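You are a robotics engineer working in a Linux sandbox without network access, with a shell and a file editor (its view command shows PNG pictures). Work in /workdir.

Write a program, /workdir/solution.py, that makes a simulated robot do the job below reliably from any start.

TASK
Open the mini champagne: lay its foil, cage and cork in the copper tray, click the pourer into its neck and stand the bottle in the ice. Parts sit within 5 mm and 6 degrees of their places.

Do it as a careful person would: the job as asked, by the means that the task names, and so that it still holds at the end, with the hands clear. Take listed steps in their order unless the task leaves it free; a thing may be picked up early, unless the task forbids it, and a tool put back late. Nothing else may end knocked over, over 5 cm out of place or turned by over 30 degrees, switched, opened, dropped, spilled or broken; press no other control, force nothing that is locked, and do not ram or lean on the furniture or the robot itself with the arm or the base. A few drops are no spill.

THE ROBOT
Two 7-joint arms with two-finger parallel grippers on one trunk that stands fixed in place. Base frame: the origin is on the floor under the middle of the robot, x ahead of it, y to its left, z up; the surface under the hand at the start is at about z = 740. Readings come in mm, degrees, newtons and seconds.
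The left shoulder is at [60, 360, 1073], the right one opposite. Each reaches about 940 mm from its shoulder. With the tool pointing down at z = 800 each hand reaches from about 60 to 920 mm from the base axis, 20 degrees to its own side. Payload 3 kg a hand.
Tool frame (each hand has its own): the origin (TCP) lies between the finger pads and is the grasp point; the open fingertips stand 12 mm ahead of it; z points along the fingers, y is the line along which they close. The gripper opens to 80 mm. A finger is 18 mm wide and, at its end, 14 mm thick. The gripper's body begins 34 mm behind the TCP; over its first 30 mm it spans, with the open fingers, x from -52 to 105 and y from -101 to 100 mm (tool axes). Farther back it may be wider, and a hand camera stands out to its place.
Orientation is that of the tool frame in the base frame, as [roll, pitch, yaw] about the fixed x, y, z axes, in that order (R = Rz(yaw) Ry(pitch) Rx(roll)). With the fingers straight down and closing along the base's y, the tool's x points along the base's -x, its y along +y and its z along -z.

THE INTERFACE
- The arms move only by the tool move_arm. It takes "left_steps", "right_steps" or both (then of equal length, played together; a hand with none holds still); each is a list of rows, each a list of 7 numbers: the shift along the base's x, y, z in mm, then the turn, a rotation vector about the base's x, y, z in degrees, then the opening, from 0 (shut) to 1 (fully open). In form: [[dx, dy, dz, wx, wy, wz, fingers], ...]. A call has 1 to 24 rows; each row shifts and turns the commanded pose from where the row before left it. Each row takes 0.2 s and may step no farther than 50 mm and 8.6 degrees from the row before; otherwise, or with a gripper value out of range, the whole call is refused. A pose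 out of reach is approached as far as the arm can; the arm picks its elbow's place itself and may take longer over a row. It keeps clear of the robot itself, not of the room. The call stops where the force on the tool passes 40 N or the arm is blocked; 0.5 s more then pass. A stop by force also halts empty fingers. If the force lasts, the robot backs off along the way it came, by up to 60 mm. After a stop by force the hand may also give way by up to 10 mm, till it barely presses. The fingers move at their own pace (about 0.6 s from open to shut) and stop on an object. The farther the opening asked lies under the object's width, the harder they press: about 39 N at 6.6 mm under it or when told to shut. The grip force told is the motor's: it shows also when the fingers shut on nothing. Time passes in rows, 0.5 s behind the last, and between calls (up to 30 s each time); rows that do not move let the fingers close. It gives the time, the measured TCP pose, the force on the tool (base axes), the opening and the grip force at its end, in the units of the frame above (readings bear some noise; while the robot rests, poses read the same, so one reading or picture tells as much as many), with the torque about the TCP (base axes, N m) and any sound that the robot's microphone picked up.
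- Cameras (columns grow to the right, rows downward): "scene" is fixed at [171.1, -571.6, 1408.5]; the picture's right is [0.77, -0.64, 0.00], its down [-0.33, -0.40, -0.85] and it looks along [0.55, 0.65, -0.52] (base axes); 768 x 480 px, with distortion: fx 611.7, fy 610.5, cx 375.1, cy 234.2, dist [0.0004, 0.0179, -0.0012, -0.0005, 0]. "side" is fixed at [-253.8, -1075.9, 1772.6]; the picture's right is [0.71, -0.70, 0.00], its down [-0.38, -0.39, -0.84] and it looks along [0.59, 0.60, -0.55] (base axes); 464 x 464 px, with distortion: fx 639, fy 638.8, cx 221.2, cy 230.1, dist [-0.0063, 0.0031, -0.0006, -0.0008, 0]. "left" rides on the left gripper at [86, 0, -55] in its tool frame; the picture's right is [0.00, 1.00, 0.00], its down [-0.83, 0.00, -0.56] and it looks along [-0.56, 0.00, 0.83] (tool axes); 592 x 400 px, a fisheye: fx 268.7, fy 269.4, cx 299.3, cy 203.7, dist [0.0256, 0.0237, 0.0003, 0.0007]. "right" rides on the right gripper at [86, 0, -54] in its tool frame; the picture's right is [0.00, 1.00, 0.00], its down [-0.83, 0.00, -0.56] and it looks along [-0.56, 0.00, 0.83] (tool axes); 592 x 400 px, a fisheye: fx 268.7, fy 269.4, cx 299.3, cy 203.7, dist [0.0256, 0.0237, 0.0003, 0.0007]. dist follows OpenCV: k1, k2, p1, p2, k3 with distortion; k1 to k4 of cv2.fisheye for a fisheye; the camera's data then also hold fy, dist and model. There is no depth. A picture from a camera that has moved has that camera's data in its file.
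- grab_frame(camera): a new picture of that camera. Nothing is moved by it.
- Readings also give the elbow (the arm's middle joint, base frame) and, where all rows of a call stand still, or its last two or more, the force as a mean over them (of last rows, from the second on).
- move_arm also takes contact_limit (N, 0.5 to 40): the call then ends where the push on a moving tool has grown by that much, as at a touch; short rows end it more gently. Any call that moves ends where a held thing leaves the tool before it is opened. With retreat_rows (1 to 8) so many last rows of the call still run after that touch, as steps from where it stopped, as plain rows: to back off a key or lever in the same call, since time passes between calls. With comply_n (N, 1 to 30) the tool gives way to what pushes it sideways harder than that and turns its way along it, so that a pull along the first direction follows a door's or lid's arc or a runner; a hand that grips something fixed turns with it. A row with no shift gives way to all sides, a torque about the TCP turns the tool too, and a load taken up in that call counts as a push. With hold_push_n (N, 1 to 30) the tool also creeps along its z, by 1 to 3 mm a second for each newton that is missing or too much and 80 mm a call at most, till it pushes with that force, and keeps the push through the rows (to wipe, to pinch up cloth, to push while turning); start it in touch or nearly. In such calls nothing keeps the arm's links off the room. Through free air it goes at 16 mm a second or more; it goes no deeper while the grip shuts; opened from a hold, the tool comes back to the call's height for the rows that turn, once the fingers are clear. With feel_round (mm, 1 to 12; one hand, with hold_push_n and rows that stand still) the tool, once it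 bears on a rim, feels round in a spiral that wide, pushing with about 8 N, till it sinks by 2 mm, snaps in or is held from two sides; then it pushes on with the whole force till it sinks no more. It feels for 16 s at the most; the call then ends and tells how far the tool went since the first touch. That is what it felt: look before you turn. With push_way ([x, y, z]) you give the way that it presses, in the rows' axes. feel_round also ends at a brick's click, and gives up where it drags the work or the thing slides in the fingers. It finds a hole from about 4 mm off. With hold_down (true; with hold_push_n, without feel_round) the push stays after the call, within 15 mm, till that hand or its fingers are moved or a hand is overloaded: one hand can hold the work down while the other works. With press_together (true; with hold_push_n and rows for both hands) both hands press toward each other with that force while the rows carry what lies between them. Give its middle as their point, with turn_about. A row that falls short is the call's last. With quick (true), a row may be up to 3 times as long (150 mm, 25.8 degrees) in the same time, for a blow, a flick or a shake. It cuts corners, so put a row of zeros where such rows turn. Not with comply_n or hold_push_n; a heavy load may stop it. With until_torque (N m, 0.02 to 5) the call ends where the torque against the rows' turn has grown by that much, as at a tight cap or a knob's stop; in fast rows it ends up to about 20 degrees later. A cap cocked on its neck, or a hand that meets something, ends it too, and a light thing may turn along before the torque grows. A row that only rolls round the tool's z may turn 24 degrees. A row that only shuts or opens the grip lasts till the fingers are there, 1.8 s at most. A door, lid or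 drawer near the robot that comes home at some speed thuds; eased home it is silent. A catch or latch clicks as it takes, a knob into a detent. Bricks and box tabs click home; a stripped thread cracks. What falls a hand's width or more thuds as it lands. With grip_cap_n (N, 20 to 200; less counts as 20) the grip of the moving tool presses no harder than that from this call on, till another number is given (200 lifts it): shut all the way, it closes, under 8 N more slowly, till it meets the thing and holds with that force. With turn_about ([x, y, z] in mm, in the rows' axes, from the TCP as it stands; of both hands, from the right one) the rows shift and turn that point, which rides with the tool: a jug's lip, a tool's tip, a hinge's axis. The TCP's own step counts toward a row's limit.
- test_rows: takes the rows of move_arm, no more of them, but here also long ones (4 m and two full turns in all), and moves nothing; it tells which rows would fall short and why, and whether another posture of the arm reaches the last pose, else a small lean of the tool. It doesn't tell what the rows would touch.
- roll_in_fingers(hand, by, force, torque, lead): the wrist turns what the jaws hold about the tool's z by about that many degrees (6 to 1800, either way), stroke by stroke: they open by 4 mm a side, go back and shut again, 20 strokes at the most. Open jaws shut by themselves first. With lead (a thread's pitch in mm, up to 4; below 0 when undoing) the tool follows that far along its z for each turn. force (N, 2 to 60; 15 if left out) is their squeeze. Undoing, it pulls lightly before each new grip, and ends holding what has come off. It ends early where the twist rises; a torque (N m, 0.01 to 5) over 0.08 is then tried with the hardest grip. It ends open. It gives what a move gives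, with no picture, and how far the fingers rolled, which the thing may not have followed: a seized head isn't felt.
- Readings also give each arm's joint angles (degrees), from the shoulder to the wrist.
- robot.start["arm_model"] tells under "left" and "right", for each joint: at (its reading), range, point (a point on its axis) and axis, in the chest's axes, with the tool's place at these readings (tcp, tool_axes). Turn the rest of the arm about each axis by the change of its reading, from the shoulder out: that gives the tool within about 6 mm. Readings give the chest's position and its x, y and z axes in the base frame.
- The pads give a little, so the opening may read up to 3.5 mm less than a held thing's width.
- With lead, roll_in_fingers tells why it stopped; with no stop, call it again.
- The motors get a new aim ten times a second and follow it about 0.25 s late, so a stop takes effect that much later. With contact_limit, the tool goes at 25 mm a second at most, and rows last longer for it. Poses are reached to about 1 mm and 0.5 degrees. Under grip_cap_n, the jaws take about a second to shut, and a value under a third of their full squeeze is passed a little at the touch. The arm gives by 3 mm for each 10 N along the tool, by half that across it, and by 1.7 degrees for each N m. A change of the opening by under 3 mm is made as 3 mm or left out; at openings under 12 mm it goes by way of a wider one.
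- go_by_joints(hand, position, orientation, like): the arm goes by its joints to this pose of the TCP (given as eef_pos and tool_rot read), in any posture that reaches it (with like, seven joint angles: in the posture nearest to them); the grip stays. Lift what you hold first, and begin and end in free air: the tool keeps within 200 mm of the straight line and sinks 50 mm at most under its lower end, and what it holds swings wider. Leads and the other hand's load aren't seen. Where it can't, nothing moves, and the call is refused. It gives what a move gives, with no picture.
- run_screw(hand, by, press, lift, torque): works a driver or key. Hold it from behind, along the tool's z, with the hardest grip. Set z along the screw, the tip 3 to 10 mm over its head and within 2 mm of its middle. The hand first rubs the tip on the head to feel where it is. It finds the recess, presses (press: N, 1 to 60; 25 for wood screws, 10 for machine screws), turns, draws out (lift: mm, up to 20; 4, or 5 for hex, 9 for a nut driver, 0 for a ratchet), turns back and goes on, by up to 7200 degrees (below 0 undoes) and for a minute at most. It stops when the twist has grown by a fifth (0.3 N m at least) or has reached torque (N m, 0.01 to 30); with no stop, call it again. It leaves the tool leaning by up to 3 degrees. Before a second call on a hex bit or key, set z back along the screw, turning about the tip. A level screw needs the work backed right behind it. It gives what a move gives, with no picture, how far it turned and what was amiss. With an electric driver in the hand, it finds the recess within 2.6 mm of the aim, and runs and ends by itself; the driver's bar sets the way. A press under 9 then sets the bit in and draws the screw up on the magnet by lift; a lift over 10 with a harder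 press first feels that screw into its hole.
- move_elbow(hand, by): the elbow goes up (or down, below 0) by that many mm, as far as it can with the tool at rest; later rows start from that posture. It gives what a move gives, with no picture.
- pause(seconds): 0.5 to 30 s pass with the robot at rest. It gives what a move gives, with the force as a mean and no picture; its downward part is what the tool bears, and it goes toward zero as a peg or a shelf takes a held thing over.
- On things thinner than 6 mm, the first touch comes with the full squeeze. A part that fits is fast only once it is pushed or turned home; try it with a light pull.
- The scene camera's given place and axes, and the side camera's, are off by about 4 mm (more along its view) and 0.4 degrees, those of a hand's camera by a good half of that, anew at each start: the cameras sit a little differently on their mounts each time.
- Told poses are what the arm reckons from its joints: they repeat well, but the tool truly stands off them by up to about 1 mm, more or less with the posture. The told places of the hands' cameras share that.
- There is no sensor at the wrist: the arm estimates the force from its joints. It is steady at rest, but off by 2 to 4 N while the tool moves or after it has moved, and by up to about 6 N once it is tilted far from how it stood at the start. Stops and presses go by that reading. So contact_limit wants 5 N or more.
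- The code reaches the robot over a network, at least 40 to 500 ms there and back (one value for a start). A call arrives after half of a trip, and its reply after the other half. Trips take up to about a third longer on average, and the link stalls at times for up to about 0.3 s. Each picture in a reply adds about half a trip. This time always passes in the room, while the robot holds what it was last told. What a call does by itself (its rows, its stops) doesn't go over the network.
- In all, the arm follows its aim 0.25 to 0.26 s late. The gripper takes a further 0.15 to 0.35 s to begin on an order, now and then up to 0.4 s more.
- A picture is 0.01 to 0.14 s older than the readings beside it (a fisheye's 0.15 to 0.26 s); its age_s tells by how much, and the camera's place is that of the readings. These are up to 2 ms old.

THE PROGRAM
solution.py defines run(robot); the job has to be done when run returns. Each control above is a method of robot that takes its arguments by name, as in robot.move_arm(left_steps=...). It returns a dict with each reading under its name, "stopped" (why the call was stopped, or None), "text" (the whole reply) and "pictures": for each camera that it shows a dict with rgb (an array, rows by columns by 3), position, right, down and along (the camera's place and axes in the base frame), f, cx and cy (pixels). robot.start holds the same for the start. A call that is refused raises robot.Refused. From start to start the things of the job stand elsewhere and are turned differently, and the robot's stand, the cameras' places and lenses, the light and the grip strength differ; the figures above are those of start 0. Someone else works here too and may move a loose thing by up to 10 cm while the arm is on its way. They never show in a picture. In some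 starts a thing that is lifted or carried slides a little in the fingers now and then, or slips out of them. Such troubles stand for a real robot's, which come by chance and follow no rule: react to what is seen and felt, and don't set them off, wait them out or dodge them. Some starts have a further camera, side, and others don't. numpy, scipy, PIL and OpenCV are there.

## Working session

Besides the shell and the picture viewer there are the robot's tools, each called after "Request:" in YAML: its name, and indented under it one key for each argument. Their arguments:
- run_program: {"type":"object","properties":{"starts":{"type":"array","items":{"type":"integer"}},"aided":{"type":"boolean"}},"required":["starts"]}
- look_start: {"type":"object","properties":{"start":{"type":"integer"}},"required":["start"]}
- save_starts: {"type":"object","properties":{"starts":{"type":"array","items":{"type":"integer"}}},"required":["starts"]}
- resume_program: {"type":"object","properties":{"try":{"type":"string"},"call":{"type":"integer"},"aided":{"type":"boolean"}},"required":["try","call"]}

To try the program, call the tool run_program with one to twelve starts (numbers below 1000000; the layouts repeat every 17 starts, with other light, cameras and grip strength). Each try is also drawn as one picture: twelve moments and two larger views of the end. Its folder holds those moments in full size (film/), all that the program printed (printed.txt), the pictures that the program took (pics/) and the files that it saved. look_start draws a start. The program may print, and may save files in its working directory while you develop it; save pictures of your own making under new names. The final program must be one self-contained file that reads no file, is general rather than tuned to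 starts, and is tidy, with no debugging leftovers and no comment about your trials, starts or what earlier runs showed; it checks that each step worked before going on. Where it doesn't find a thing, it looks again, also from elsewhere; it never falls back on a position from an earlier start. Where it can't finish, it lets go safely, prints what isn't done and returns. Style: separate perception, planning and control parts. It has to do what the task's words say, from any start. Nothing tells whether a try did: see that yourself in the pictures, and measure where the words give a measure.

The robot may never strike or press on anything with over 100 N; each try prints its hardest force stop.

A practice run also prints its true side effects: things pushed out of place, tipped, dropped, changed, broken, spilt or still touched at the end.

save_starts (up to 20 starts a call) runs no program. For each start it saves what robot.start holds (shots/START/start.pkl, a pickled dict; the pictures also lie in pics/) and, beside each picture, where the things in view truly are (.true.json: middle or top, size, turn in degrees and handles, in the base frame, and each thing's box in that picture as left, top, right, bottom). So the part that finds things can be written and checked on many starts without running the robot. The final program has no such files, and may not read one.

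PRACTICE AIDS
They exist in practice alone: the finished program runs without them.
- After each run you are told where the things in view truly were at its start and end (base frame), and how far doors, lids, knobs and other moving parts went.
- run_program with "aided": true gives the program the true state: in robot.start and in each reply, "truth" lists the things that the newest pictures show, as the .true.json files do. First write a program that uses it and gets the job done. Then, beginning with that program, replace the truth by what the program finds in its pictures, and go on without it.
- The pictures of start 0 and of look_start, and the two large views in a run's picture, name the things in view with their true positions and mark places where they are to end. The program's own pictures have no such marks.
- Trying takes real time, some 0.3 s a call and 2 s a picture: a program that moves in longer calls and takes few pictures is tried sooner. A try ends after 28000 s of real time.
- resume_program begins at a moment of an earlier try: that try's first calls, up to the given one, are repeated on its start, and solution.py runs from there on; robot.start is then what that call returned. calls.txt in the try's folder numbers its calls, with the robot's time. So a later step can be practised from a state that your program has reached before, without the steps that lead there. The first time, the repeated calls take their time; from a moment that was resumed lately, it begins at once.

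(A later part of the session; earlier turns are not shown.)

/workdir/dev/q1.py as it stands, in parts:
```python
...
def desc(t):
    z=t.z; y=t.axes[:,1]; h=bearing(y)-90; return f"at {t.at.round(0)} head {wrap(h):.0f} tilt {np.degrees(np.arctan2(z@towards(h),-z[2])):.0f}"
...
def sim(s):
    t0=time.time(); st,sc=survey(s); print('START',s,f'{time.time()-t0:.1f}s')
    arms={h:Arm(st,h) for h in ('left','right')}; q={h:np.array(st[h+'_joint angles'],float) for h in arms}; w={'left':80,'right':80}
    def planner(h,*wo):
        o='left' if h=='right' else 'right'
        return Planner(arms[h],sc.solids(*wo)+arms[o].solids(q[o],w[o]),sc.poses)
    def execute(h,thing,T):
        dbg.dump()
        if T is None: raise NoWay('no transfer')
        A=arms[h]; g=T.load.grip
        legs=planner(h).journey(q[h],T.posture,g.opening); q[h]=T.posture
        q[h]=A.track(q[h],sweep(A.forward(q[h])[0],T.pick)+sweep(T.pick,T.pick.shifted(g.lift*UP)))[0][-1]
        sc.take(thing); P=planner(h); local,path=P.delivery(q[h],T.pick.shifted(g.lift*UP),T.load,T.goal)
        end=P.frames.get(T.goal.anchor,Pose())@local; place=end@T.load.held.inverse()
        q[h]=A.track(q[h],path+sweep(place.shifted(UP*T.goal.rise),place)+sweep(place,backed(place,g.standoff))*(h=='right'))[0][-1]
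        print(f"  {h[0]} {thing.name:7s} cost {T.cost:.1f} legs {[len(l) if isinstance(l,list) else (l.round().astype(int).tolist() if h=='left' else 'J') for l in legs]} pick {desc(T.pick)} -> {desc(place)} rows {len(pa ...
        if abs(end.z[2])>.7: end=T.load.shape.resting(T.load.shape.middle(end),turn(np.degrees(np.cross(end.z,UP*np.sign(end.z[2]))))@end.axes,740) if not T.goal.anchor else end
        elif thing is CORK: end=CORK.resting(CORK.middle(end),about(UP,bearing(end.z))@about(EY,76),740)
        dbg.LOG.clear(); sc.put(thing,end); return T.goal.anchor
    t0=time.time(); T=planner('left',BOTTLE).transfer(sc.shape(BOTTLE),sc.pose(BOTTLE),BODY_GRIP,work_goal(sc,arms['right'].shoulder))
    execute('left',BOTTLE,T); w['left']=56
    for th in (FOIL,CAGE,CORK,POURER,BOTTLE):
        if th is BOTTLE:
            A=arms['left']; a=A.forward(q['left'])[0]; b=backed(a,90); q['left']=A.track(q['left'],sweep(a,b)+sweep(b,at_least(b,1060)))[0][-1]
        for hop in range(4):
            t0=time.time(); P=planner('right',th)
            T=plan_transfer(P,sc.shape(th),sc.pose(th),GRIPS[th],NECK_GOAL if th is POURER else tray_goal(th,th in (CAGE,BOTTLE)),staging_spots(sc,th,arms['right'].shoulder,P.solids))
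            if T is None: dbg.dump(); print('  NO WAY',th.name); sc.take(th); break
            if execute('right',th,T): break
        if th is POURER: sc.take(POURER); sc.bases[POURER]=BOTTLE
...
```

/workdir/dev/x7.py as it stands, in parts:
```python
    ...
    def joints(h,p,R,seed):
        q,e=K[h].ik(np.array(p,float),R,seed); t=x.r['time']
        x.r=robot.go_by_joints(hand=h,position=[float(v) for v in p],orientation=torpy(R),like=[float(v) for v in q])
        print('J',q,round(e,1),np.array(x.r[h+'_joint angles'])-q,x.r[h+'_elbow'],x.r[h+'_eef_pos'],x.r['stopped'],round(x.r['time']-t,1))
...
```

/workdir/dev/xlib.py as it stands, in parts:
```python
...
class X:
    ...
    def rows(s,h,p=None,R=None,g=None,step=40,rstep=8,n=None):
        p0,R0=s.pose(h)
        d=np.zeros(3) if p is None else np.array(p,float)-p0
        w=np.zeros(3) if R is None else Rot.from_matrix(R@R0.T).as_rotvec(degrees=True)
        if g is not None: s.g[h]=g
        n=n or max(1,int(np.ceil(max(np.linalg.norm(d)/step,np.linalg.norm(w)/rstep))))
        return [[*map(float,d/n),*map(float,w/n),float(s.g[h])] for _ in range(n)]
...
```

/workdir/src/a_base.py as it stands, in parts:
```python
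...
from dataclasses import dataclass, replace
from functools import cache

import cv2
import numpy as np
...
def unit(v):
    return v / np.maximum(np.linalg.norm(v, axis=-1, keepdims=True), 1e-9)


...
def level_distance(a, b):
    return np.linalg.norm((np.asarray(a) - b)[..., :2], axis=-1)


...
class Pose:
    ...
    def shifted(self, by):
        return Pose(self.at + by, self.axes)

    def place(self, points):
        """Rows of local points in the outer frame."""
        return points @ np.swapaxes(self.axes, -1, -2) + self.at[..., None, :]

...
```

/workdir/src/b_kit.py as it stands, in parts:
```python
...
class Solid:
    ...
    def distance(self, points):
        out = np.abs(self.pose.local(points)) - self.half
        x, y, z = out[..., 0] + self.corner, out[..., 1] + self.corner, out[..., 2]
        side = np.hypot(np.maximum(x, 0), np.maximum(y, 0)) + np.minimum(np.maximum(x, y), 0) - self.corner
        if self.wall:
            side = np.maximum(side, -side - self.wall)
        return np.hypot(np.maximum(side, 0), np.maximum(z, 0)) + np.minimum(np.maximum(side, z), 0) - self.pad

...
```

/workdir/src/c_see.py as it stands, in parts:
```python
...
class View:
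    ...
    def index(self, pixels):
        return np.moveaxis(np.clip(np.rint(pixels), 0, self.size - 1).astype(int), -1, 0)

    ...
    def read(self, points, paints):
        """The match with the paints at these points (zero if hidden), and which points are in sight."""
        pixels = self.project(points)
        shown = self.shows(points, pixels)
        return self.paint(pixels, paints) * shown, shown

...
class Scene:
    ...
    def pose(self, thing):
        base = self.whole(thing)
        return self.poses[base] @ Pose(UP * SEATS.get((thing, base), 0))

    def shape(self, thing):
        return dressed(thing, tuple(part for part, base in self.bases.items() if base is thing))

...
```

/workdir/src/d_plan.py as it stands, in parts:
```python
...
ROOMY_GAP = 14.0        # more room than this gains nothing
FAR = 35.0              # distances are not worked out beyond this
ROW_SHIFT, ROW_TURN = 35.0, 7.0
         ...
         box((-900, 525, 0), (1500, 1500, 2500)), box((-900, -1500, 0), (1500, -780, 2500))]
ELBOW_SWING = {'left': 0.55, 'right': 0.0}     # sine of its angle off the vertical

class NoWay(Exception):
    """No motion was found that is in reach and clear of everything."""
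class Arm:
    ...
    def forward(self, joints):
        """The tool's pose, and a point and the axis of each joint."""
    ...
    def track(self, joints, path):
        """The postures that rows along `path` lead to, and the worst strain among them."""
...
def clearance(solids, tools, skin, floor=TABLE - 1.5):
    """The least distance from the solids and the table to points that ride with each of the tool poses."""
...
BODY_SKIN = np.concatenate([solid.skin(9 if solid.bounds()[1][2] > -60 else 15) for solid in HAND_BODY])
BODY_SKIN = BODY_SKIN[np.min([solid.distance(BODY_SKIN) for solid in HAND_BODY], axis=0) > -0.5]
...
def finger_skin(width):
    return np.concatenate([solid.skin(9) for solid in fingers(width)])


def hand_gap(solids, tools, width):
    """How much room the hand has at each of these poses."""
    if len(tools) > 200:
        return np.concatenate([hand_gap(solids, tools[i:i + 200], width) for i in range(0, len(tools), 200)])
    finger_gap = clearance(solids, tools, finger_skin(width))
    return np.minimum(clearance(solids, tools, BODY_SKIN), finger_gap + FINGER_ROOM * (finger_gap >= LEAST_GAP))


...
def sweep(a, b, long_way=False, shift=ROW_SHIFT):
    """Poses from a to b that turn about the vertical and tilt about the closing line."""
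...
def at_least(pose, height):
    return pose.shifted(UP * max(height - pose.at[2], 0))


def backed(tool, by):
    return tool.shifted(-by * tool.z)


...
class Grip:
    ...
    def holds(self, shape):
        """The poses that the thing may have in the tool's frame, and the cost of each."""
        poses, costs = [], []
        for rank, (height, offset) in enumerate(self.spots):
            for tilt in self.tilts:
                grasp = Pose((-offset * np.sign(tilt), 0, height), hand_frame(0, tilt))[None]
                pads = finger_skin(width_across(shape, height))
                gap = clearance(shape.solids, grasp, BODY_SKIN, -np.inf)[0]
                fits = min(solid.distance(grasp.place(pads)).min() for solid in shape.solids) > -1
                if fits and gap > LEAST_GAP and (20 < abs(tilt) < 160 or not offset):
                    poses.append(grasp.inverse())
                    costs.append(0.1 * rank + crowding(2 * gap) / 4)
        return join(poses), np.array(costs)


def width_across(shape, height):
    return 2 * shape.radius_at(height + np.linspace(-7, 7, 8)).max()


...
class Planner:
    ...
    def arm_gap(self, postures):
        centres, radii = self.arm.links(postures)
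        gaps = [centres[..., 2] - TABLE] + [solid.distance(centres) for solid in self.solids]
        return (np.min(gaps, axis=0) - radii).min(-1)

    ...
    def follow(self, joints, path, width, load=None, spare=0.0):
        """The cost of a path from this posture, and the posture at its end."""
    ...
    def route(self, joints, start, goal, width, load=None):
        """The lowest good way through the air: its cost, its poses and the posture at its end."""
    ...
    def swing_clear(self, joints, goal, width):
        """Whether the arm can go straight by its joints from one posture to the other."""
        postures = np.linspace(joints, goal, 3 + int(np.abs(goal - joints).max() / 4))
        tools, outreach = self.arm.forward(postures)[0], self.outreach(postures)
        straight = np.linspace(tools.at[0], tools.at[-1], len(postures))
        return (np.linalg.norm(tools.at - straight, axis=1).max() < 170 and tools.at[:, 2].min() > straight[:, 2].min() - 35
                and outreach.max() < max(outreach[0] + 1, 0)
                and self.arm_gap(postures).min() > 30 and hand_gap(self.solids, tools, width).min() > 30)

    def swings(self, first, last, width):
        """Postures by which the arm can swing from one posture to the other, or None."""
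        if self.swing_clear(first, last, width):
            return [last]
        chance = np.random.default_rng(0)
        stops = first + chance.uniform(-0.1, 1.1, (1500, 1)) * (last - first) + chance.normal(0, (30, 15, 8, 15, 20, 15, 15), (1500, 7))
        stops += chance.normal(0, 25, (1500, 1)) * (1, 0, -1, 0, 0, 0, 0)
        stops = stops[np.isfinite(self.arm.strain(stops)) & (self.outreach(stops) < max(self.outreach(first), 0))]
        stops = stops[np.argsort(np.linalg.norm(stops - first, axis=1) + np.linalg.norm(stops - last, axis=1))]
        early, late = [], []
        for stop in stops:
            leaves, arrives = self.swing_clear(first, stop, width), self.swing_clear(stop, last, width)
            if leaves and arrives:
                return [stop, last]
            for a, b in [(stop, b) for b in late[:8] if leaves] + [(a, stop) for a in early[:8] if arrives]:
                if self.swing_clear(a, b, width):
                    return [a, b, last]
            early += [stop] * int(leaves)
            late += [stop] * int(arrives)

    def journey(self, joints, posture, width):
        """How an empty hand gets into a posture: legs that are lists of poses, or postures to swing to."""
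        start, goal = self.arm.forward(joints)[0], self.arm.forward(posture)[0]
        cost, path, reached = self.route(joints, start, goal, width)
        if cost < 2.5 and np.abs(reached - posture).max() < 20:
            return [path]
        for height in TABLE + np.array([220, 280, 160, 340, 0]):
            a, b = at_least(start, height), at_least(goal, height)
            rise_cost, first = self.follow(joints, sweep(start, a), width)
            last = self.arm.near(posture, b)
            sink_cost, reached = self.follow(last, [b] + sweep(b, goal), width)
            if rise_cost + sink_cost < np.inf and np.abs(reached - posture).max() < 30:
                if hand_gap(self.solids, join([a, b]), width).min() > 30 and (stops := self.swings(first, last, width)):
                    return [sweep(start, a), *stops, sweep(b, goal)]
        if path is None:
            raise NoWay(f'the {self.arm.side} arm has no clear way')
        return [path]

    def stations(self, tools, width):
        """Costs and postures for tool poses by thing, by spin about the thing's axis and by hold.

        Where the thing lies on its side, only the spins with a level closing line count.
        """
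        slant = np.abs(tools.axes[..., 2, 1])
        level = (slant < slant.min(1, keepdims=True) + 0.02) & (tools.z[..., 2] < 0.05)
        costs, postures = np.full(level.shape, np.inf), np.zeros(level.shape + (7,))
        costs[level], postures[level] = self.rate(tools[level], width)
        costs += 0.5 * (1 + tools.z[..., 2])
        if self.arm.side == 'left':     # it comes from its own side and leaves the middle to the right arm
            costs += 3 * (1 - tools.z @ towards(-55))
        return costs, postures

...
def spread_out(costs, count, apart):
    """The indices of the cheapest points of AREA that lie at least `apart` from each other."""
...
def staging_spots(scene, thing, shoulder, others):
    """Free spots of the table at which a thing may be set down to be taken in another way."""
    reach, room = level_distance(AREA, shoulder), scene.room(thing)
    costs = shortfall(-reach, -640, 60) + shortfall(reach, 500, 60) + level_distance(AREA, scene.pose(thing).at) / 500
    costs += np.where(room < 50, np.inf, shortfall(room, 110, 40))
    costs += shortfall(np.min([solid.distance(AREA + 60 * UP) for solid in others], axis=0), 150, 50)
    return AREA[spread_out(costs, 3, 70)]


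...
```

View /workdir/view/a.png

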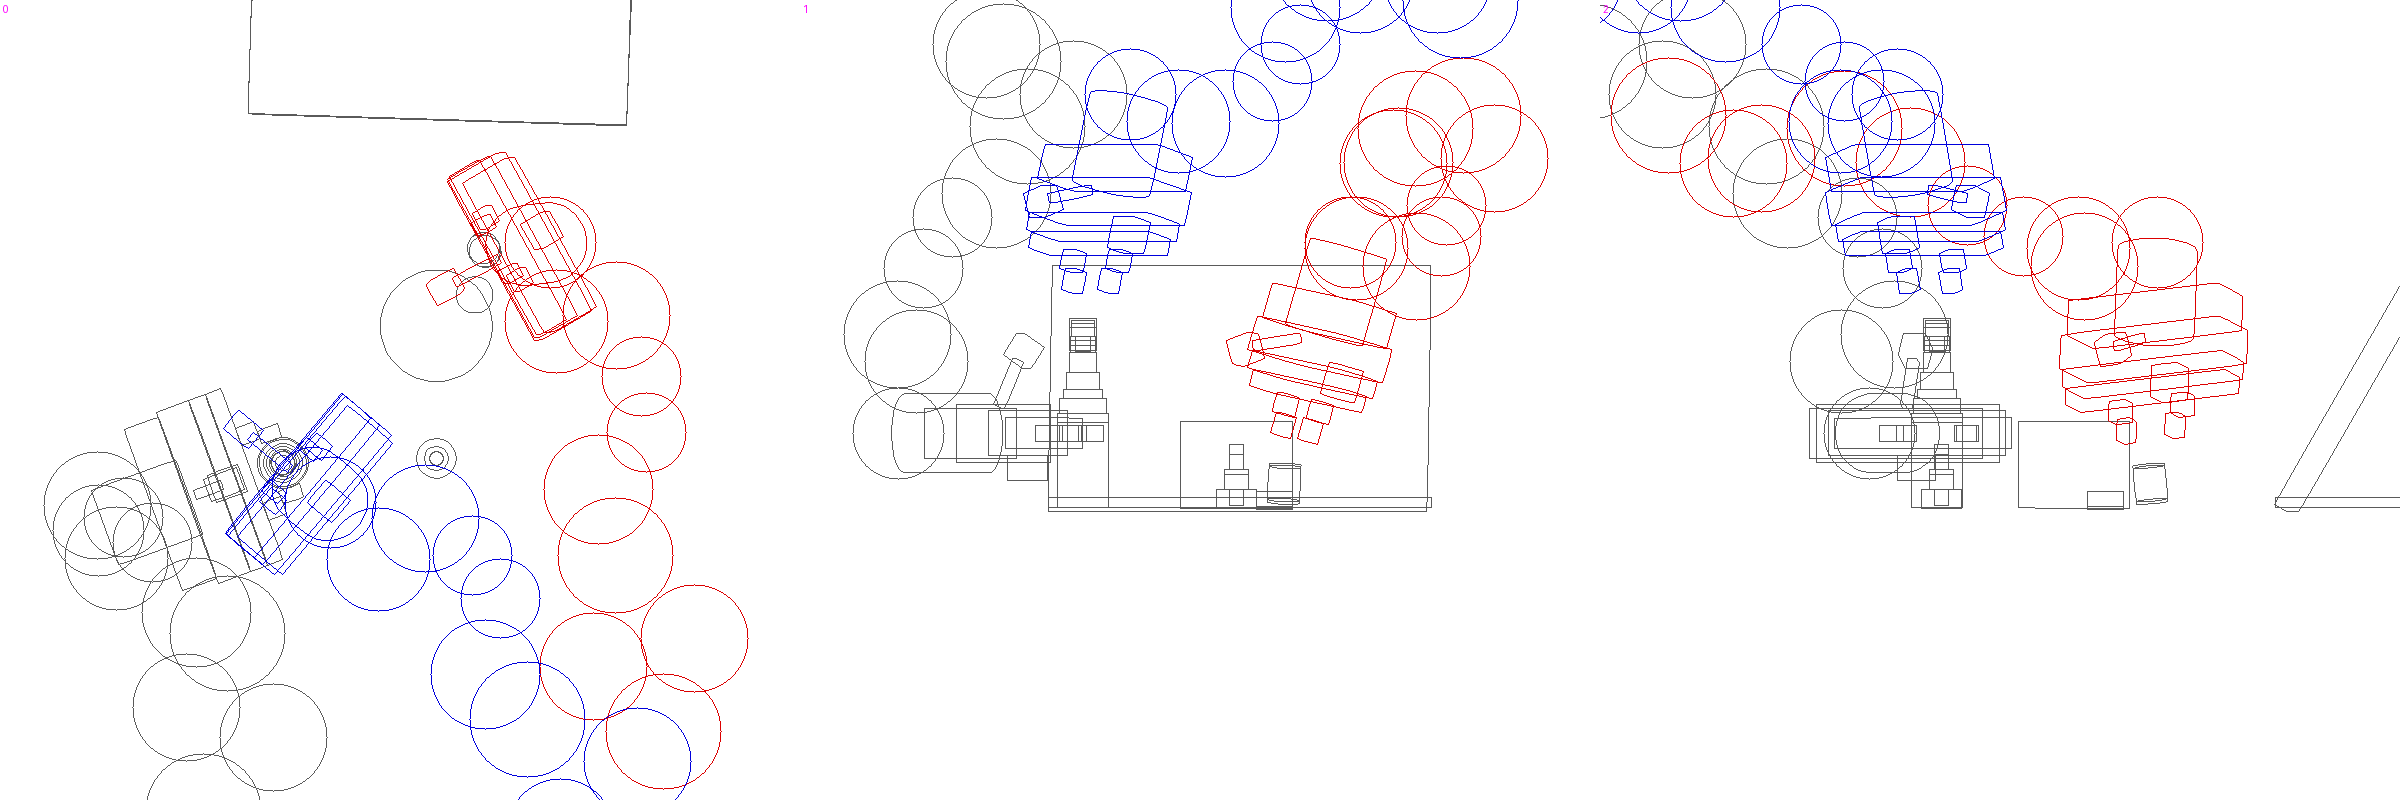

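```bash
cd /workdir; python - <<'EOF'
p='src/d_plan.py'; s=open(p).read()
s=s.replace("'left': 0.55","'left': 0.4")
a=s.index("    def journey("); b=s.index("    def stations(")
s=s[:a]+'''    def ways_out(self, joints, width):
        """Paths from this posture into free air, each with the posture at its end."""
        tool = self.arm.forward(joints)[0]
        home = unit((self.arm.shoulder - tool.at) * (1, 1, 0))
        for height, back in ((220, 0), (280, 0), (280, 70), (160, 0), (340, 70), (220, 100), (340, 150), (280, -70), (0, 0)):
            high = at_least(tool, TABLE + height)
            end = high.shifted(back * home)
            if hand_gap(self.solids, end[None], width)[0] > SWING_GAP:
                for path in (sweep(tool, high) + sweep(high, end), sweep(tool, end)):
                    cost, posture = self.follow(joints, path, width)
                    if cost < np.inf and self.arm_gap(posture) > SWING_GAP:
                        yield path, posture
                        break

    def journey(self, joints, posture, width):
        """How an empty hand gets into a posture: legs that are lists of poses, or postures to swing to."""
        start, goal = self.arm.forward(joints)[0], self.arm.forward(posture)[0]
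        cost, path, reached = self.route(joints, start, goal, width)
        if cost < 2.5 and np.abs(reached - posture).max() < 20:
            return [path]
        pairs = list(product(*[islice(self.ways_out(end, width), 3) for end in (joints, posture)]))
        for choices in (0, 500):
            for (leaving, first), (arriving, last) in pairs[::4] if choices else pairs:
                if stops := self.swings(first, last, width, choices):
                    return [leaving, *stops, arriving[-2::-1] + [goal]]
        if path is None:
            raise NoWay(f'the {self.arm.side} arm has no clear way')
        return [path]

'''+s[b:]
s=s.replace("def swings(self, first, last, width):","def swings(self, first, last, width, choices):")
s=s.replace("""        \"\"\"Postures by which the arm can swing from one posture to the other, or None.\"\"\"""","""        \"\"\"Postures by which the arm can swing from one posture to the other, or None; so many stops between are tried.\"\"\"""")
s=s.replace("        for stop in stops:\n            leaves","        for stop in stops[:choices]:\n            leaves")
s=s.replace("self.arm_gap(postures).min() > 30 and hand_gap(self.solids, tools, width).min() > 30","self.arm_gap(postures).min() > SWING_GAP and hand_gap(self.solids, tools, width).min() > SWING_GAP")
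s=s.replace("FAR = 35.0  ","SWING_GAP = 30.0        # while the arm swings by its joints\nFAR = 35.0  ")
open(p,'w').write(s)
p='src/a_base.py'; s=open(p).read()
s=s.replace("from functools import cache\n","from functools import cache\nfrom itertools import islice, product\n")
open(p,'w').write(s)
EOF
cd dev; (python q1.py 0 1 2 3 4 5 6 7 8 > /tmp/a.txt 2>&1 &  python q1.py 9 10 11 12 13 14 15 16 35 > /tmp/b.txt 2>&1; wait); cat /tmp/a.txt /tmp/b.txt | sed 's/at \[/[/g; s/ rows.* top/ top/; s/pick //; s/  */ /g' | grep -v "bottle err" | cut -c1-200
```

```text
START 0 2.5s
 l bottle cost 1.5 legs [0, [87, -15, -6, 109, 39, 104, 25], [20, 29, -10, 138, 39, 89, -8], [39, 34, -40, 137, 130, 97, 26], 3] [647. 151. 823.] head 122 tilt -90 -> [578. 123. 823.] head 120 tilt -9
 r foil cost 0.4 legs [10] [580. 120. 945.] head -50 tilt -15 -> [ 790. -182. 779.] head -52 tilt -15 top 994 ANCHOR lean 0 2.0s q [13 62 -6 56 19 70 54]
 r cage cost 0.7 legs [12] [580. 120. 944.] head -10 tilt -15 -> [ 798. -237. 773.] head 128 tilt -15 top 989 ANCHOR lean 0 1.5s q [ 8 50 6 82 -26 44 -98]
 r cork cost 3.1 legs [4, 'J', 'J', 1] [582. 117. 940.] head -60 tilt -90 -> [ 615. -392. 757.] head -60 tilt -0 top 968 lean 90 9.4s q [ 36 35 -37 123 38 34 31]
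 r cork cost 2.4 legs [30] [ 628. -414. 758.] head 120 tilt 29 -> [ 630. -411. 776.] head 118 tilt -59 top 801 lean 164 2.3s q [ 79 70 -63 133 -6 10 -75]
 r cork cost 0.2 legs [5, 'J', 'J', 4] [ 632. -415. 772.] head 48 tilt 15 -> [ 732. -227. 776.] head 48 tilt 15 top 811 ANCHOR lean 180 0.9s q [ 17 38 -7 106 29 27 -61]
 r pourer cost 0.4 legs [27] [584. -42. 781.] head -170 tilt -0 -> [580. 120. 950.] head -170 tilt 0 top 980 ANCHOR lean 0 0.9s q [ 40 32 3 83 -2 65 -146]
 NOWAY the right arm has no clear way
START 1 2.3s
 l bottle cost 1.8 legs [0, [47, -6, 37, 146, -11, 83, 27], [32, 29, -8, 133, 59, 92, 16], [30, 38, -35, 113, 125, 89, 39], 4] [767. 148. 823.] head 118 tilt -90 -> [629. 73. 823.] head 110 tilt -90 t
 r foil cost 1.5 legs [13] [630. 70. 945.] head -70 tilt -15 -> [ 865. -193. 782.] head -78 tilt -15 top 994 ANCHOR lean 12 3.2s q [10 63 -3 59 24 50 71]
 r cage cost 1.3 legs [19] [630. 70. 944.] head 20 tilt -15 -> [ 884. -246. 773.] head 152 tilt -15 top 989 ANCHOR lean 0 1.2s q [ 4 66 10 55 -24 49 -131]
 r cork cost 3.1 legs [4, 'J', 'J', 1] [632. 67. 940.] head -60 tilt -90 -> [ 666. -342. 757.] head -60 tilt -0 top 966 lean 90 8.3s q [ 38 41 -36 112 38 39 37]
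 r cork cost 2.4 legs [30] [ 678. -364. 758.] head 120 tilt 29 -> [ 670. -371. 776.] head 122 tilt -59 top 801 lean 164 2.0s q [ 77 71 -62 126 -9 12 -74]
 r cork cost 0.2 legs [5, 'J', 'J', 4] [ 673. -374. 772.] head 52 tilt 15 -> [ 817. -241. 776.] head 52 tilt 15 top 811 ANCHOR lean 180 0.8s q [ 12 51 -6 82 24 39 -61]
 r pourer cost 0.4 legs [7] [635. -91. 781.] head 50 tilt 0 -> [630. 70. 950.] head 50 tilt 0 top 980 ANCHOR lean 0 0.8s q [ 35 33 3 81 -2 65 -12]
 r bottle cost 5.1 legs [3, 'J', 5] [630. 70. 916.] head 70 tilt 90 -> [ 670. -350. 916.] head 72 tilt 90 top 966 lean 0 0.7s q [ -6 41 -23 109 93 106 -148]
 r bottle cost 5.0 legs [2, 'J', 'J', 'J', 2] [ 670. -350. 916.] head 112 tilt -90 -> [ 670. -350. 916.] head 112 tilt -90 top 926 lean 0 2.2s q [ 25 37 3 111 -86 95 -31]
 r bottle cost 5.0 legs [1] [ 670. -350. 916.] head 112 tilt -90 -> [ 670. -350. 916.] head 112 tilt -90 top 926 lean 0 1.2s q [ 25 37 3 111 -86 95 -31]
 r bottle cost 5.0 legs [1] [ 670. -350. 916.] head 112 tilt -90 -> [ 670. -350. 916.] head 112 tilt -90 top 926 lean 0 1.1s q [ 25 37 3 111 -86 95 -31]
START 2 2.3s
 NOWAY the left arm has no clear way
START 3 2.4s
 l bottle cost 1.4 legs [0, [47, -5, 38, 155, -11, 73, 29], [60, 23, -43, 156, 82, 123, 24], [40, 33, -41, 138, 126, 99, 25], 3] [621. 136. 823.] head 117 tilt -90 -> [579. 133. 823.] head 120 tilt -9
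 r foil cost 0.3 legs [0, 'J', 1] [580. 130. 945.] head 170 tilt -15 -> [715. -97. 779.] head 175 tilt -15 top 1003 ANCHOR lean 0 1.7s q [ 26 39 -4 103 -11 25 -141]
 r cage cost 0.4 legs [23] [580. 130. 944.] head 40 tilt -15 -> [659. -92. 773.] head 25 tilt -15 top 994 ANCHOR lean 0 1.6s q [29 48 -6 82 5 66 -3]
 r cork cost 3.1 legs [4, 'J', 3] [581. 126. 940.] head 110 tilt 90 -> [ 627. -272. 757.] head 110 tilt 0 top 965 lean 90 8.5s q [ 46 36 -36 119 37 36 -126]
 r cork cost 2.4 legs [5, 'J', 5] [ 636. -296. 758.] head 110 tilt 29 -> [ 640. -301. 776.] head 115 tilt -59 top 801 lean 164 2.5s q [ 80 63 -58 121 -16 31 -63]
 r cork cost 0.3 legs [5, 'J', 'J', 4] [ 642. -305. 772.] head -45 tilt -0 -> [685. -29. 776.] head -45 tilt 0 top 852 ANCHOR lean 180 1.0s q [25 45 3 88 -3 47 75]
 r pourer cost 0.4 legs [4, 'J', 4] [585. -40. 781.] head 60 tilt 0 -> [580. 130. 950.] head 60 tilt -0 top 980 ANCHOR lean 0 1.2s q [ 41 33 3 81 -2 65 -16]
 r bottle cost 2.7 legs [4, 'J', 5] [580. 130. 916.] head -80 tilt -90 -> [807. -55. 932.] head -95 tilt -90 top 1026 ANCHOR lean 0 0.6s q [ 9 57 -10 74 102 88 50]
START 4 2.2s
 NOWAY the left arm has no clear way
 not found bottle
START 5 2.2s
 l bottle cost 2.4 legs [0, [65, -18, 30, 128, -46, 66, 7], [123, 36, -27, 159, -111, 80, 16], 1] [314. -5. 823.] head 151 tilt -90 -> [347. 61. 823.] head 160 tilt -90 top 828 lean 0 4.1s q [ 114 40 
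 r foil cost 0.4 legs [0, 'J', 1] [350. 60. 945.] head -160 tilt -15 -> [ 550. -101. 780.] head -157 tilt -15 top 1003 ANCHOR lean 0 2.0s q [ 42 22 -11 138 17 6 -187]
 r cage cost 0.5 legs [4, 'J', 1] [350. 60. 944.] head -30 tilt -15 -> [ 495. -104. 774.] head 33 tilt -15 top 994 ANCHOR lean 0 2.0s q [ 39 26 -8 122 4 48 -5]
 r cork cost 3.2 legs [4, 'J', 3] [352. 57. 940.] head 120 tilt 90 -> [ 656. -202. 757.] head 120 tilt 0 top 965 lean 90 17.6s q [ 42 39 -28 111 29 38 -124]
 r cork cost 3.0 legs [5] [ 668. -224. 758.] head 120 tilt 29 -> [ 660. -209. 776.] head -87 tilt -59 top 841 lean 164 3.6s q [ 18 47 -25 102 81 81 33]
 r cork cost 0.4 legs [42] [ 660. -205. 772.] head 133 tilt -15 -> [510. -39. 777.] head 133 tilt -15 top 912 ANCHOR lean 180 1.3s q [ 29 25 10 125 -36 34 -65]
 r pourer cost 0.3 legs [26] [ 540. -211. 782.] head -30 tilt -0 -> [350. 60. 950.] head -30 tilt 0 top 980 ANCHOR lean 0 0.8s q [ 40 -1 15 131 0 50 85]
Traceback (most recent call last):
 File "/workdir/dev/q1.py", line 51, in <module>
 try: sim(s)
 ~~~^^^
 File "/workdir/dev/q1.py", line 42, in sim
 A=arms['left']; a=A.forward(q['left'])[0]; b=backed(a,90); q['left']=A.track(q['left'],sweep(a,b)+sweep(b,at_least(b,1060)))[0][-1]
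 ~~~~~~~~~~~~~~~~~~~~~~~~~~~~~~~~~~~~~~~~~~~~~~~~~~~~~~~~~~^^^^
TypeError: 'NoneType' object is not subscriptable
START 9 2.6s
 NOWAY the left arm has no clear way
START 10 2.4s
 l bottle cost 1.7 legs [0, [75, -12, 13, 123, 7, 52, 37], [26, 32, -18, 122, 96, 82, 47], [39, 33, -38, 122, 127, 88, 36], 4] [713. 92. 823.] head 116 tilt -90 -> [578. 123. 823.] head 120 tilt -90 t
 r foil cost 0.4 legs [13] [580. 120. 945.] head -40 tilt -15 -> [ 779. -167. 779.] head -42 tilt -15 top 994 ANCHOR lean 0 2.1s q [14 62 -6 55 18 72 47]
 r cage cost 0.8 legs [12] [580. 120. 944.] head -40 tilt -15 -> [ 787. -223. 773.] head 128 tilt -15 top 990 ANCHOR lean 0 1.5s q [ 7 49 9 85 -29 44 -95]
 r cork cost 3.1 legs [4, 'J', 'J', 1] [581. 116. 940.] head -70 tilt -90 -> [ 627. -392. 757.] head -70 tilt 0 top 968 lean 90 9.0s q [ 36 36 -37 121 38 35 41]
 r cork cost 2.4 legs [30] [ 636. -416. 758.] head 110 tilt 29 -> [ 640. -421. 776.] head 108 tilt -59 top 801 lean 164 2.3s q [ 72 66 -60 125 -13 24 -67]
 r cork cost 0.2 legs [20] [ 642. -425. 772.] head 48 tilt 15 -> [ 720. -212. 776.] head 48 tilt 15 top 811 ANCHOR lean 180 0.7s q [ 18 37 -6 108 29 26 -59]
 r pourer cost 0.4 legs [28] [584. -41. 781.] head -160 tilt -0 -> [580. 120. 950.] head -160 tilt 0 top 980 ANCHOR lean 0 0.9s q [ 40 32 3 83 -2 65 -156]
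 r bottle cost 5.1 legs [4, 'J', 3] [580. 120. 916.] head -70 tilt -90 -> [ 630. -400. 916.] head -72 tilt -90 top 966 lean 0 1.1s q [-18 65 -18 62 71 133 40]
 r bottle cost 5.0 legs [2, 'J', 'J', 'J', 2] [ 630. -400. 916.] head 68 tilt -90 -> [ 630. -400. 916.] head 68 tilt -90 top 926 lean 0 3.5s q [ 21 60 1 69 -60 122 -42]
 r bottle cost 5.0 legs [1] [ 630. -400. 916.] head 68 tilt -90 -> [ 630. -400. 916.] head 68 tilt -90 top 926 lean 0 1.5s q [ 21 60 1 69 -60 122 -42]
 r bottle cost 5.0 legs [1] [ 630. -400. 916.] head 68 tilt -90 -> [ 630. -400. 916.] head 68 tilt -90 top 926 lean 0 1.4s q [ 21 60 1 69 -60 122 -42]
START 11 2.4s
 NOWAY the left arm has no clear way
START 12 2.8s
 l bottle cost 1.7 legs [0, [53, -2, -8, 117, 70, 62, 38], [34, 23, -36, 116, 101, 77, 23], [44, 27, -42, 132, 125, 90, 32], 4] [662. 101. 823.] head 116 tilt -90 -> [639. 73. 823.] head 110 tilt -90 
 r foil cost 1.5 legs [0, 'J', 1] [640. 70. 945.] head 20 tilt 7 -> [ 821. -176. 780.] head 17 tilt 8 top 1003 ANCHOR lean 0 1.6s q [16 55 -3 72 4 46 -6]
 r cage cost 1.7 legs [10] [640. 70. 944.] head -30 tilt -15 -> [ 876. -188. 774.] head -153 tilt -15 top 991 ANCHOR lean 0 5.5s q [ -5 67 28 60 -28 45 -186]
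 r cork cost 3.3 legs [4, 'J', 'J', 1] [641. 66. 940.] head -70 tilt -90 -> [ 667. -412. 757.] head -70 tilt 0 top 973 lean 90 7.7s q [ 27 39 -32 112 33 38 44]
 r cork cost 2.6 legs [5, 'J', 5] [ 676. -436. 758.] head 110 tilt 29 -> [ 670. -440. 776.] head 127 tilt -59 top 801 lean 164 1.7s q [ 71 75 -63 132 -2 -5 -84]
 r cork cost 0.5 legs [9] [ 673. -444. 772.] head 127 tilt 0 -> [ 843. -247. 777.] head 127 tilt 0 top 811 ANCHOR lean 180 0.5s q [ 8 66 1 51 -1 64 -119]
 r pourer cost 0.4 legs [4, 'J', 4] [636. -91. 781.] head -40 tilt -0 -> [640. 70. 950.] head -40 tilt -0 top 980 ANCHOR lean 0 0.9s q [34 35 3 78 -2 67 78]
 r bottle cost 5.2 legs [3, 'J', 'J', 2] [640. 70. 916.] head 100 tilt 90 -> [ 670. -420. 916.] head 97 tilt 90 top 1026 lean 0 2.2s q [ -21 65 -17 63 77 126 -136]
 r bottle cost 5.0 legs [2, 'J', 'J', 'J', 2] [ 670. -420. 916.] head 77 tilt -90 -> [ 670. -420. 916.] head 77 tilt -90 top 926 lean 0 2.9s q [ 19 57 1 74 -68 114 -43]
 r bottle cost 5.0 legs [1] [ 670. -420. 916.] head 77 tilt -90 -> [ 670. -420. 916.] head 77 tilt -90 top 926 lean 0 1.3s q [ 19 57 1 74 -68 114 -43]
 r bottle cost 5.0 legs [1] [ 670. -420. 916.] head 77 tilt -90 -> [ 670. -420. 916.] head 77 tilt -90 top 926 lean 0 1.3s q [ 19 57 1 74 -68 114 -43]
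START 13 2.3s
 l bottle cost 2.4 legs [0, [29, 42, -35, 96, 125, 83, 51], 6] [771. 132. 823.] head 116 tilt -90 -> [669. 63. 823.] head 110 tilt -90 top 828 lean 0 1.2s q [ 35 51 -24 110 133 90 28]
 r foil cost 0.3 legs [23] [670. 60. 945.] head 140 tilt -15 -> [ 785. -113. 779.] head 138 tilt -15 top 1003 ANCHOR lean 0 1.4s q [ 24 52 -4 77 -15 45 -106]
 r cage cost 0.7 legs [8] [670. 60. 944.] head 160 tilt 7 -> [797. -58. 773.] head 58 tilt 7 top 994 ANCHOR lean 0 1.3s q [ 31 61 -15 62 22 53 -47]
 r cork cost 5.6 legs [4, 'J', 3] [671. 56. 940.] head -70 tilt -90 -> [ 707. -402. 757.] head -70 tilt 0 top 967 lean 90 7.3s q [ 31 47 -38 102 40 45 42]
 r cork cost 4.9 legs [30] [ 716. -426. 758.] head 110 tilt 29 -> [ 710. -421. 776.] head 118 tilt -59 top 801 lean 164 1.5s q [ 66 71 -61 118 -12 14 -74]
 r cork cost 3.5 legs [5, 'J', 'J', 4] [ 712. -425. 772.] head 28 tilt 15 -> [851. -81. 778.] head 28 tilt 16 top 912 ANCHOR lean 162 2.0s q [ 34 64 -19 63 -1 39 -2]
 NO WAY pourer
 r bottle cost 5.0 legs [4, 'J', 'J', 2] [670. 60. 916.] head -110 tilt -90 -> [ 710. -410. 916.] head -112 tilt -90 top 926 lean 0 1.2s q [-11 47 -23 99 95 107 37]
 r bottle cost 5.0 legs [2, 'J', 2] [ 710. -410. 916.] head 38 tilt 90 -> [ 710. -410. 916.] head 38 tilt 90 top 926 lean 0 1.4s q [ -22 28 -3 128 115 81 -157]
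 r bottle cost 5.0 legs [1] [ 710. -410. 916.] head 38 tilt 90 -> [ 710. -410. 916.] head 38 tilt 90 top 926 lean 0 1.1s q [ -22 28 -3 128 115 81 -157]
 r bottle cost 5.0 legs [1] [ 710. -410. 916.] head 38 tilt 90 -> [ 710. -410. 916.] head 38 tilt 90 top 926 lean 0 1.1s q [ -22 28 -3 128 115 81 -157]
START 14 2.2s
 l bottle cost 1.7 legs [2, [59, -16, 36, 163, -10, 76, 38], [63, 17, -33, 105, 62, 69, 40], [39, 37, -37, 105, 128, 80, 47], 6] [728. 75. 823.] head 116 tilt -90 -> [579. 123. 823.] head 120 tilt -90
 r foil cost 0.5 legs [12] [580. 120. 945.] head -60 tilt -15 -> [ 839. -190. 779.] head -92 tilt -15 top 995 ANCHOR lean 0 1.4s q [13 64 -9 54 26 61 89]
 r cage cost 0.6 legs [22] [580. 120. 944.] head 40 tilt -15 -> [ 837. -246. 773.] head 118 tilt -15 top 987 ANCHOR lean 0 1.3s q [ 11 59 1 65 -19 53 -96]
 r cork cost 3.2 legs [6, 'J', 1] [581. 116. 940.] head 100 tilt 90 -> [ 608. -241. 757.] head 100 tilt 0 top 965 lean 90 7.7s q [ 49 34 -35 122 36 34 -112]
 r cork cost 2.4 legs [5, 'J', 5] [ 613. -266. 758.] head 100 tilt 29 -> [ 610. -271. 776.] head 98 tilt -59 top 801 lean 164 2.1s q [ 74 58 -50 110 -14 54 -56]
 r cork cost 0.2 legs [20] [ 611. -275. 772.] head 38 tilt 15 -> [ 773. -225. 776.] head 38 tilt 15 top 810 ANCHOR lean 180 0.7s q [ 22 44 -13 97 31 30 -51]
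 r pourer cost 0.4 legs [4, 'J', 4] [584. -42. 781.] head -20 tilt 0 -> [580. 120. 950.] head -20 tilt 0 top 980 ANCHOR lean 0 0.8s q [40 32 3 83 -2 65 64]
 r bottle cost 5.1 legs [8, 'J', 5] [580. 120. 916.] head 130 tilt 90 -> [ 610. -250. 916.] head 128 tilt 90 top 966 lean 0 1.2s q [ -6 68 -11 56 64 134 -138]
 r bottle cost 2.8 legs [2, 'J', 'J', 'J', 2] [ 610. -250. 916.] head 78 tilt -90 -> [ 791. -101. 932.] head 158 tilt -90 top 1026 ANCHOR lean 0 1.3s q [ 34 39 1 105 -118 71 -32]
START 15 2.0s
 NOWAY the left arm has no clear way
START 16 2.2s
 l bottle cost 1.8 legs [0, [62, -15, 24, 132, 49, 63, 37], [35, 27, -6, 141, 61, 85, 19], [31, 36, -36, 116, 128, 87, 38], 4] [768. 156. 823.] head 122 tilt -90 -> [578. 133. 823.] head 120 tilt -90 
 r foil cost 0.7 legs [0, 'J', 1] [580. 130. 945.] head 110 tilt -15 -> [763. -16. 779.] head 109 tilt -15 top 1003 ANCHOR lean 0 1.6s q [ 32 68 -4 47 -12 69 -73]
 r cage cost 1.2 legs [16] [580. 130. 944.] head 50 tilt 15 -> [801. 26. 773.] head 29 tilt 15 top 994 ANCHOR lean 0 1.2s q [31 63 -6 61 8 41 -4]
 NO WAY cork
 r pourer cost 0.4 legs [4, 'J', 4] [584. -40. 781.] head 170 tilt -0 -> [580. 130. 950.] head 170 tilt 0 top 980 ANCHOR lean 0 0.9s q [ 41 33 3 81 -2 66 -126]
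 r bottle cost 2.7 legs [6, 'J', 3] [580. 130. 916.] head -100 tilt -90 -> [ 744. -115. 932.] head -121 tilt -90 top 1026 ANCHOR lean 0 0.5s q [ 15 33 -13 117 125 78 29]
START 35 2.1s
 l bottle cost 1.9 legs [30] [765. 149. 823.] head 120 tilt -90 -> [639. 73. 823.] head 110 tilt -90 top 828 lean 0 0.5s q [ 36 49 -25 116 133 92 25]
 r foil cost 1.5 legs [11] [640. 70. 945.] head -60 tilt -15 -> [ 861. -191. 782.] head -79 tilt -15 top 994 ANCHOR lean 12 3.3s q [11 61 -4 61 26 49 71]
 r cage cost 1.0 legs [19] [640. 70. 944.] head 20 tilt -15 -> [ 879. -244. 773.] head 151 tilt -15 top 989 ANCHOR lean 0 1.2s q [ 4 64 10 58 -24 48 -129]
 r cork cost 3.1 legs [4, 'J', 'J', 1] [641. 66. 940.] head -80 tilt -90 -> [ 668. -351. 757.] head -80 tilt -0 top 966 lean 90 7.8s q [ 37 41 -37 112 38 40 56]
 r cork cost 2.4 legs [5, 'J', 5] [ 673. -376. 758.] head 100 tilt 29 -> [ 670. -381. 776.] head 101 tilt -59 top 801 lean 164 1.9s q [ 65 63 -54 111 -16 40 -62]
 r cork cost 0.2 legs [18] [ 671. -385. 772.] head 51 tilt 15 -> [ 812. -238. 776.] head 51 tilt 15 top 811 ANCHOR lean 180 0.7s q [ 12 50 -6 84 24 38 -61]
 r pourer cost 0.4 legs [7] [633. -90. 781.] head 50 tilt 0 -> [640. 70. 950.] head 50 tilt 0 top 980 ANCHOR lean 0 0.7s q [ 34 35 3 78 -2 67 -12]
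 r bottle cost 5.1 legs [3, 'J', 6] [640. 70. 916.] head 70 tilt 90 -> [ 670. -360. 916.] head 71 tilt 90 top 966 lean 0 0.8s q [ -7 41 -23 109 93 106 -148]
 r bottle cost 5.0 legs [2, 'J', 'J', 'J', 2] [ 670. -360. 916.] head 131 tilt -90 -> [ 670. -360. 916.] head 131 tilt -90 top 926 lean 0 2.3s q [ 21 27 4 130 -106 85 -23]
 r bottle cost 5.0 legs [1] [ 670. -360. 916.] head 131 tilt -90 -> [ 670. -360. 916.] head 131 tilt -90 top 926 lean 0 1.2s q [ 21 27 4 130 -106 85 -23]
 r bottle cost 5.0 legs [1] [ 670. -360. 916.] head 131 tilt -90 -> [ 670. -360. 916.] head 131 tilt -90 top 926 lean 0 1.1s q [ 21 27 4 130 -106 85 -23]
```

```bash
cd /workdir; python - <<'EOF'
p='src/d_plan.py'; s=open(p).read()
s=s.replace('''        start, goal = self.arm.forward(joints)[0], self.arm.forward(posture)[0]
        cost, path, reached = self.route(joints, start, goal, width)
        if cost < 2.5''','''        if self.arm.swing and joints[1] < 1:
            # The elbow is behind the shoulder; it comes over the top while the arm is turned inward.
            stops = [np.array([*shoulder, 130, 0, 70, joints[6]]) for shoulder in ((-15, -20, 75), (75, 3, -5), (70, 22, -30))]
            if all(self.swing_clear(a, b, width) for a, b in zip([joints] + stops, stops)):
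                return stops + self.journey(stops[-1], posture, width)
        start, goal = self.arm.forward(joints)[0], self.arm.forward(posture)[0]
        cost, path, reached = self.route(joints, start, goal, width)
        if cost < 2.5''')
s=s.replace('''                pads = finger_skin(width_across(shape, height))
                gap = clearance(shape.solids, grasp, BODY_SKIN, -np.inf)[0]
                fits = min(solid.distance(grasp.place(pads)).min() for solid in shape.solids) > -1
''','''                pads = grasp.place(finger_skin(width_across(shape, height)))[0]
                fits = np.min(level_distance(pads, 0) - np.interp(pads[:, 2], shape.heights, shape.radii, 0, 0)) > -1
                gap = clearance(shape.solids, grasp, BODY_SKIN, -np.inf)[0]
''')
s=s.replace('''    return AREA[spread_out(costs, 3, 70)]
''','''    here = scene.pose(thing).at * (1, 1, 0) + TABLE * UP
    return [here] * (thing is BOTTLE) + list(AREA[spread_out(costs, 3, 70)])
''')
s=s.replace('''    def stations(self, tools, width):''','''    def retreat(self, joints, width, point):
        """The way into free air that ends farthest from this point."""
        ways = [path for path, _ in self.ways_out(joints, width) if path]
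        return max(ways, key=lambda path: level_distance(path[-1].at, point) + path[-1].at[2] / 4, default=[])

    def stations(self, tools, width):''')
open(p,'w').write(s)
EOF
cd dev; python - <<'EOF'
s=open('q1.py').read()
s=s.replace("b=backed(a,90); q['left']=A.track(q['left'],sweep(a,b)+sweep(b,at_least(b,1060)))[0][-1]","b=backed(a,75); q['left']=A.track(q['left'],sweep(a,b))[0][-1]; w['left']=80; pa=planner('left').retreat(q['left'],80,sc.pose(BOTTLE).at); q['left']=A.track(q['left'],pa)[0][-1]; print('  l park',desc(pa[-1]))")
s=s.replace("(l.round().astype(int).tolist() if h=='left' else 'J')","'J'")
s=s.replace("for hop in range(4):","for hop in range(3):")
s=s.replace("th in (CAGE,BOTTLE))","th in (CAGE,BOTTLE) and hop<2)")
open('q1.py','w').write(s)
EOF
cat > q1all.sh <<'EOF'
(python q1.py $1 > /tmp/a.txt 2>&1 &  python q1.py $2 > /tmp/b.txt 2>&1; wait); cat /tmp/a.txt /tmp/b.txt | sed "s/at \[/[/g; s/ rows.* top/ top/; s/pick //; s/'//g; s/\. / /g; s/\.\]/]/g; s/head /h/g; s/tilt /t/g; s/ANCHOR/*/; s/  */ /g" | grep -v "bottle err" | cut -c1-170
EOF
bash q1all.sh "0 1 2 3 4 5 6 7 8" "9 10 11 12 13 14 15 16 35" > /tmp/c.txt; grep -i "START\|NO\|bottle\|Error\|park" /tmp/c.txt
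```

```text
START 0 2.6s
 l bottle cost 1.5 legs [0, J, J, J, 3] [647 151 823] h122 t-90 -> [578 123 823] h120 t-90 top 828 lean 0 5.9s q [ 41 43 -29 134 141 97 19]
 l park [541 188 900] h120 t-90
 r bottle cost 1.0 legs [1, J, 2] [580 120 916] h-110 t-60 -> [580 120 916] h-112 t-60 top 926 lean 0 1.1s q [ 39 19 -1 120 119 29 42]
 r bottle cost 1.0 legs [1] [580 120 916] h-112 t-60 -> [580 120 916] h-112 t-60 top 926 lean 0 0.8s q [ 39 19 0 120 119 29 42]
 r bottle cost 0.6 legs [1] [580 120 916] h-112 t-60 -> [ 728 -102 932] h-112 t-60 top 1026 * lean 0 0.3s q [ 20 24 -11 112 91 51 54]
START 1 2.2s
 l bottle cost 1.8 legs [0, J, J, J, 4] [767 148 823] h118 t-90 -> [629 73 823] h110 t-90 top 828 lean 0 4.6s q [ 36 48 -24 118 132 92 24]
 l park [603 143 900] h110 t-90
 r bottle cost 1.1 legs [30] [630 70 916] h-80 t-60 -> [630 70 916] h-118 t-60 top 926 lean 0 0.6s q [ 30 20 4 118 119 28 41]
 r bottle cost 1.0 legs [1] [630 70 916] h-118 t-60 -> [630 70 916] h-118 t-60 top 926 lean 0 1.0s q [ 34 20 0 118 119 29 42]
 r bottle cost 0.6 legs [1] [630 70 916] h-118 t-60 -> [ 805 -116 932] h-118 t-60 top 1026 * lean 0 0.3s q [16 32 -9 99 90 47 60]
START 2 2.3s
 NOWAY the left arm has no clear way
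START 3 2.0s
 l bottle cost 1.4 legs [0, J, J, J, 3] [621 136 823] h117 t-90 -> [579 133 823] h120 t-90 top 828 lean 0 4.9s q [ 40 43 -30 134 140 98 19]
 A=arms[left]; a=A.forward(q[left])[0]; b=backed(a,75); q[left]=A.track(q[left],sweep(a,b))[0][-1]; w[left]=80; pa=planner(left).retreat(q[left],80,sc.pose(BOTTLE).at); q
IndexError: index -1 is out of bounds for axis 0 with size 0
START 9 2.7s
 NOWAY the left arm has no clear way
START 10 2.3s
 l bottle cost 1.7 legs [0, J, J, J, 4] [713 92 823] h116 t-90 -> [578 123 823] h120 t-90 top 828 lean 0 4.1s q [ 40 42 -28 134 141 96 19]
 A=arms[left]; a=A.forward(q[left])[0]; b=backed(a,75); q[left]=A.track(q[left],sweep(a,b))[0][-1]; w[left]=80; pa=planner(left).retreat(q[left],80,sc.pose(BOTTLE).at); q
IndexError: index -1 is out of bounds for axis 0 with size 0
```

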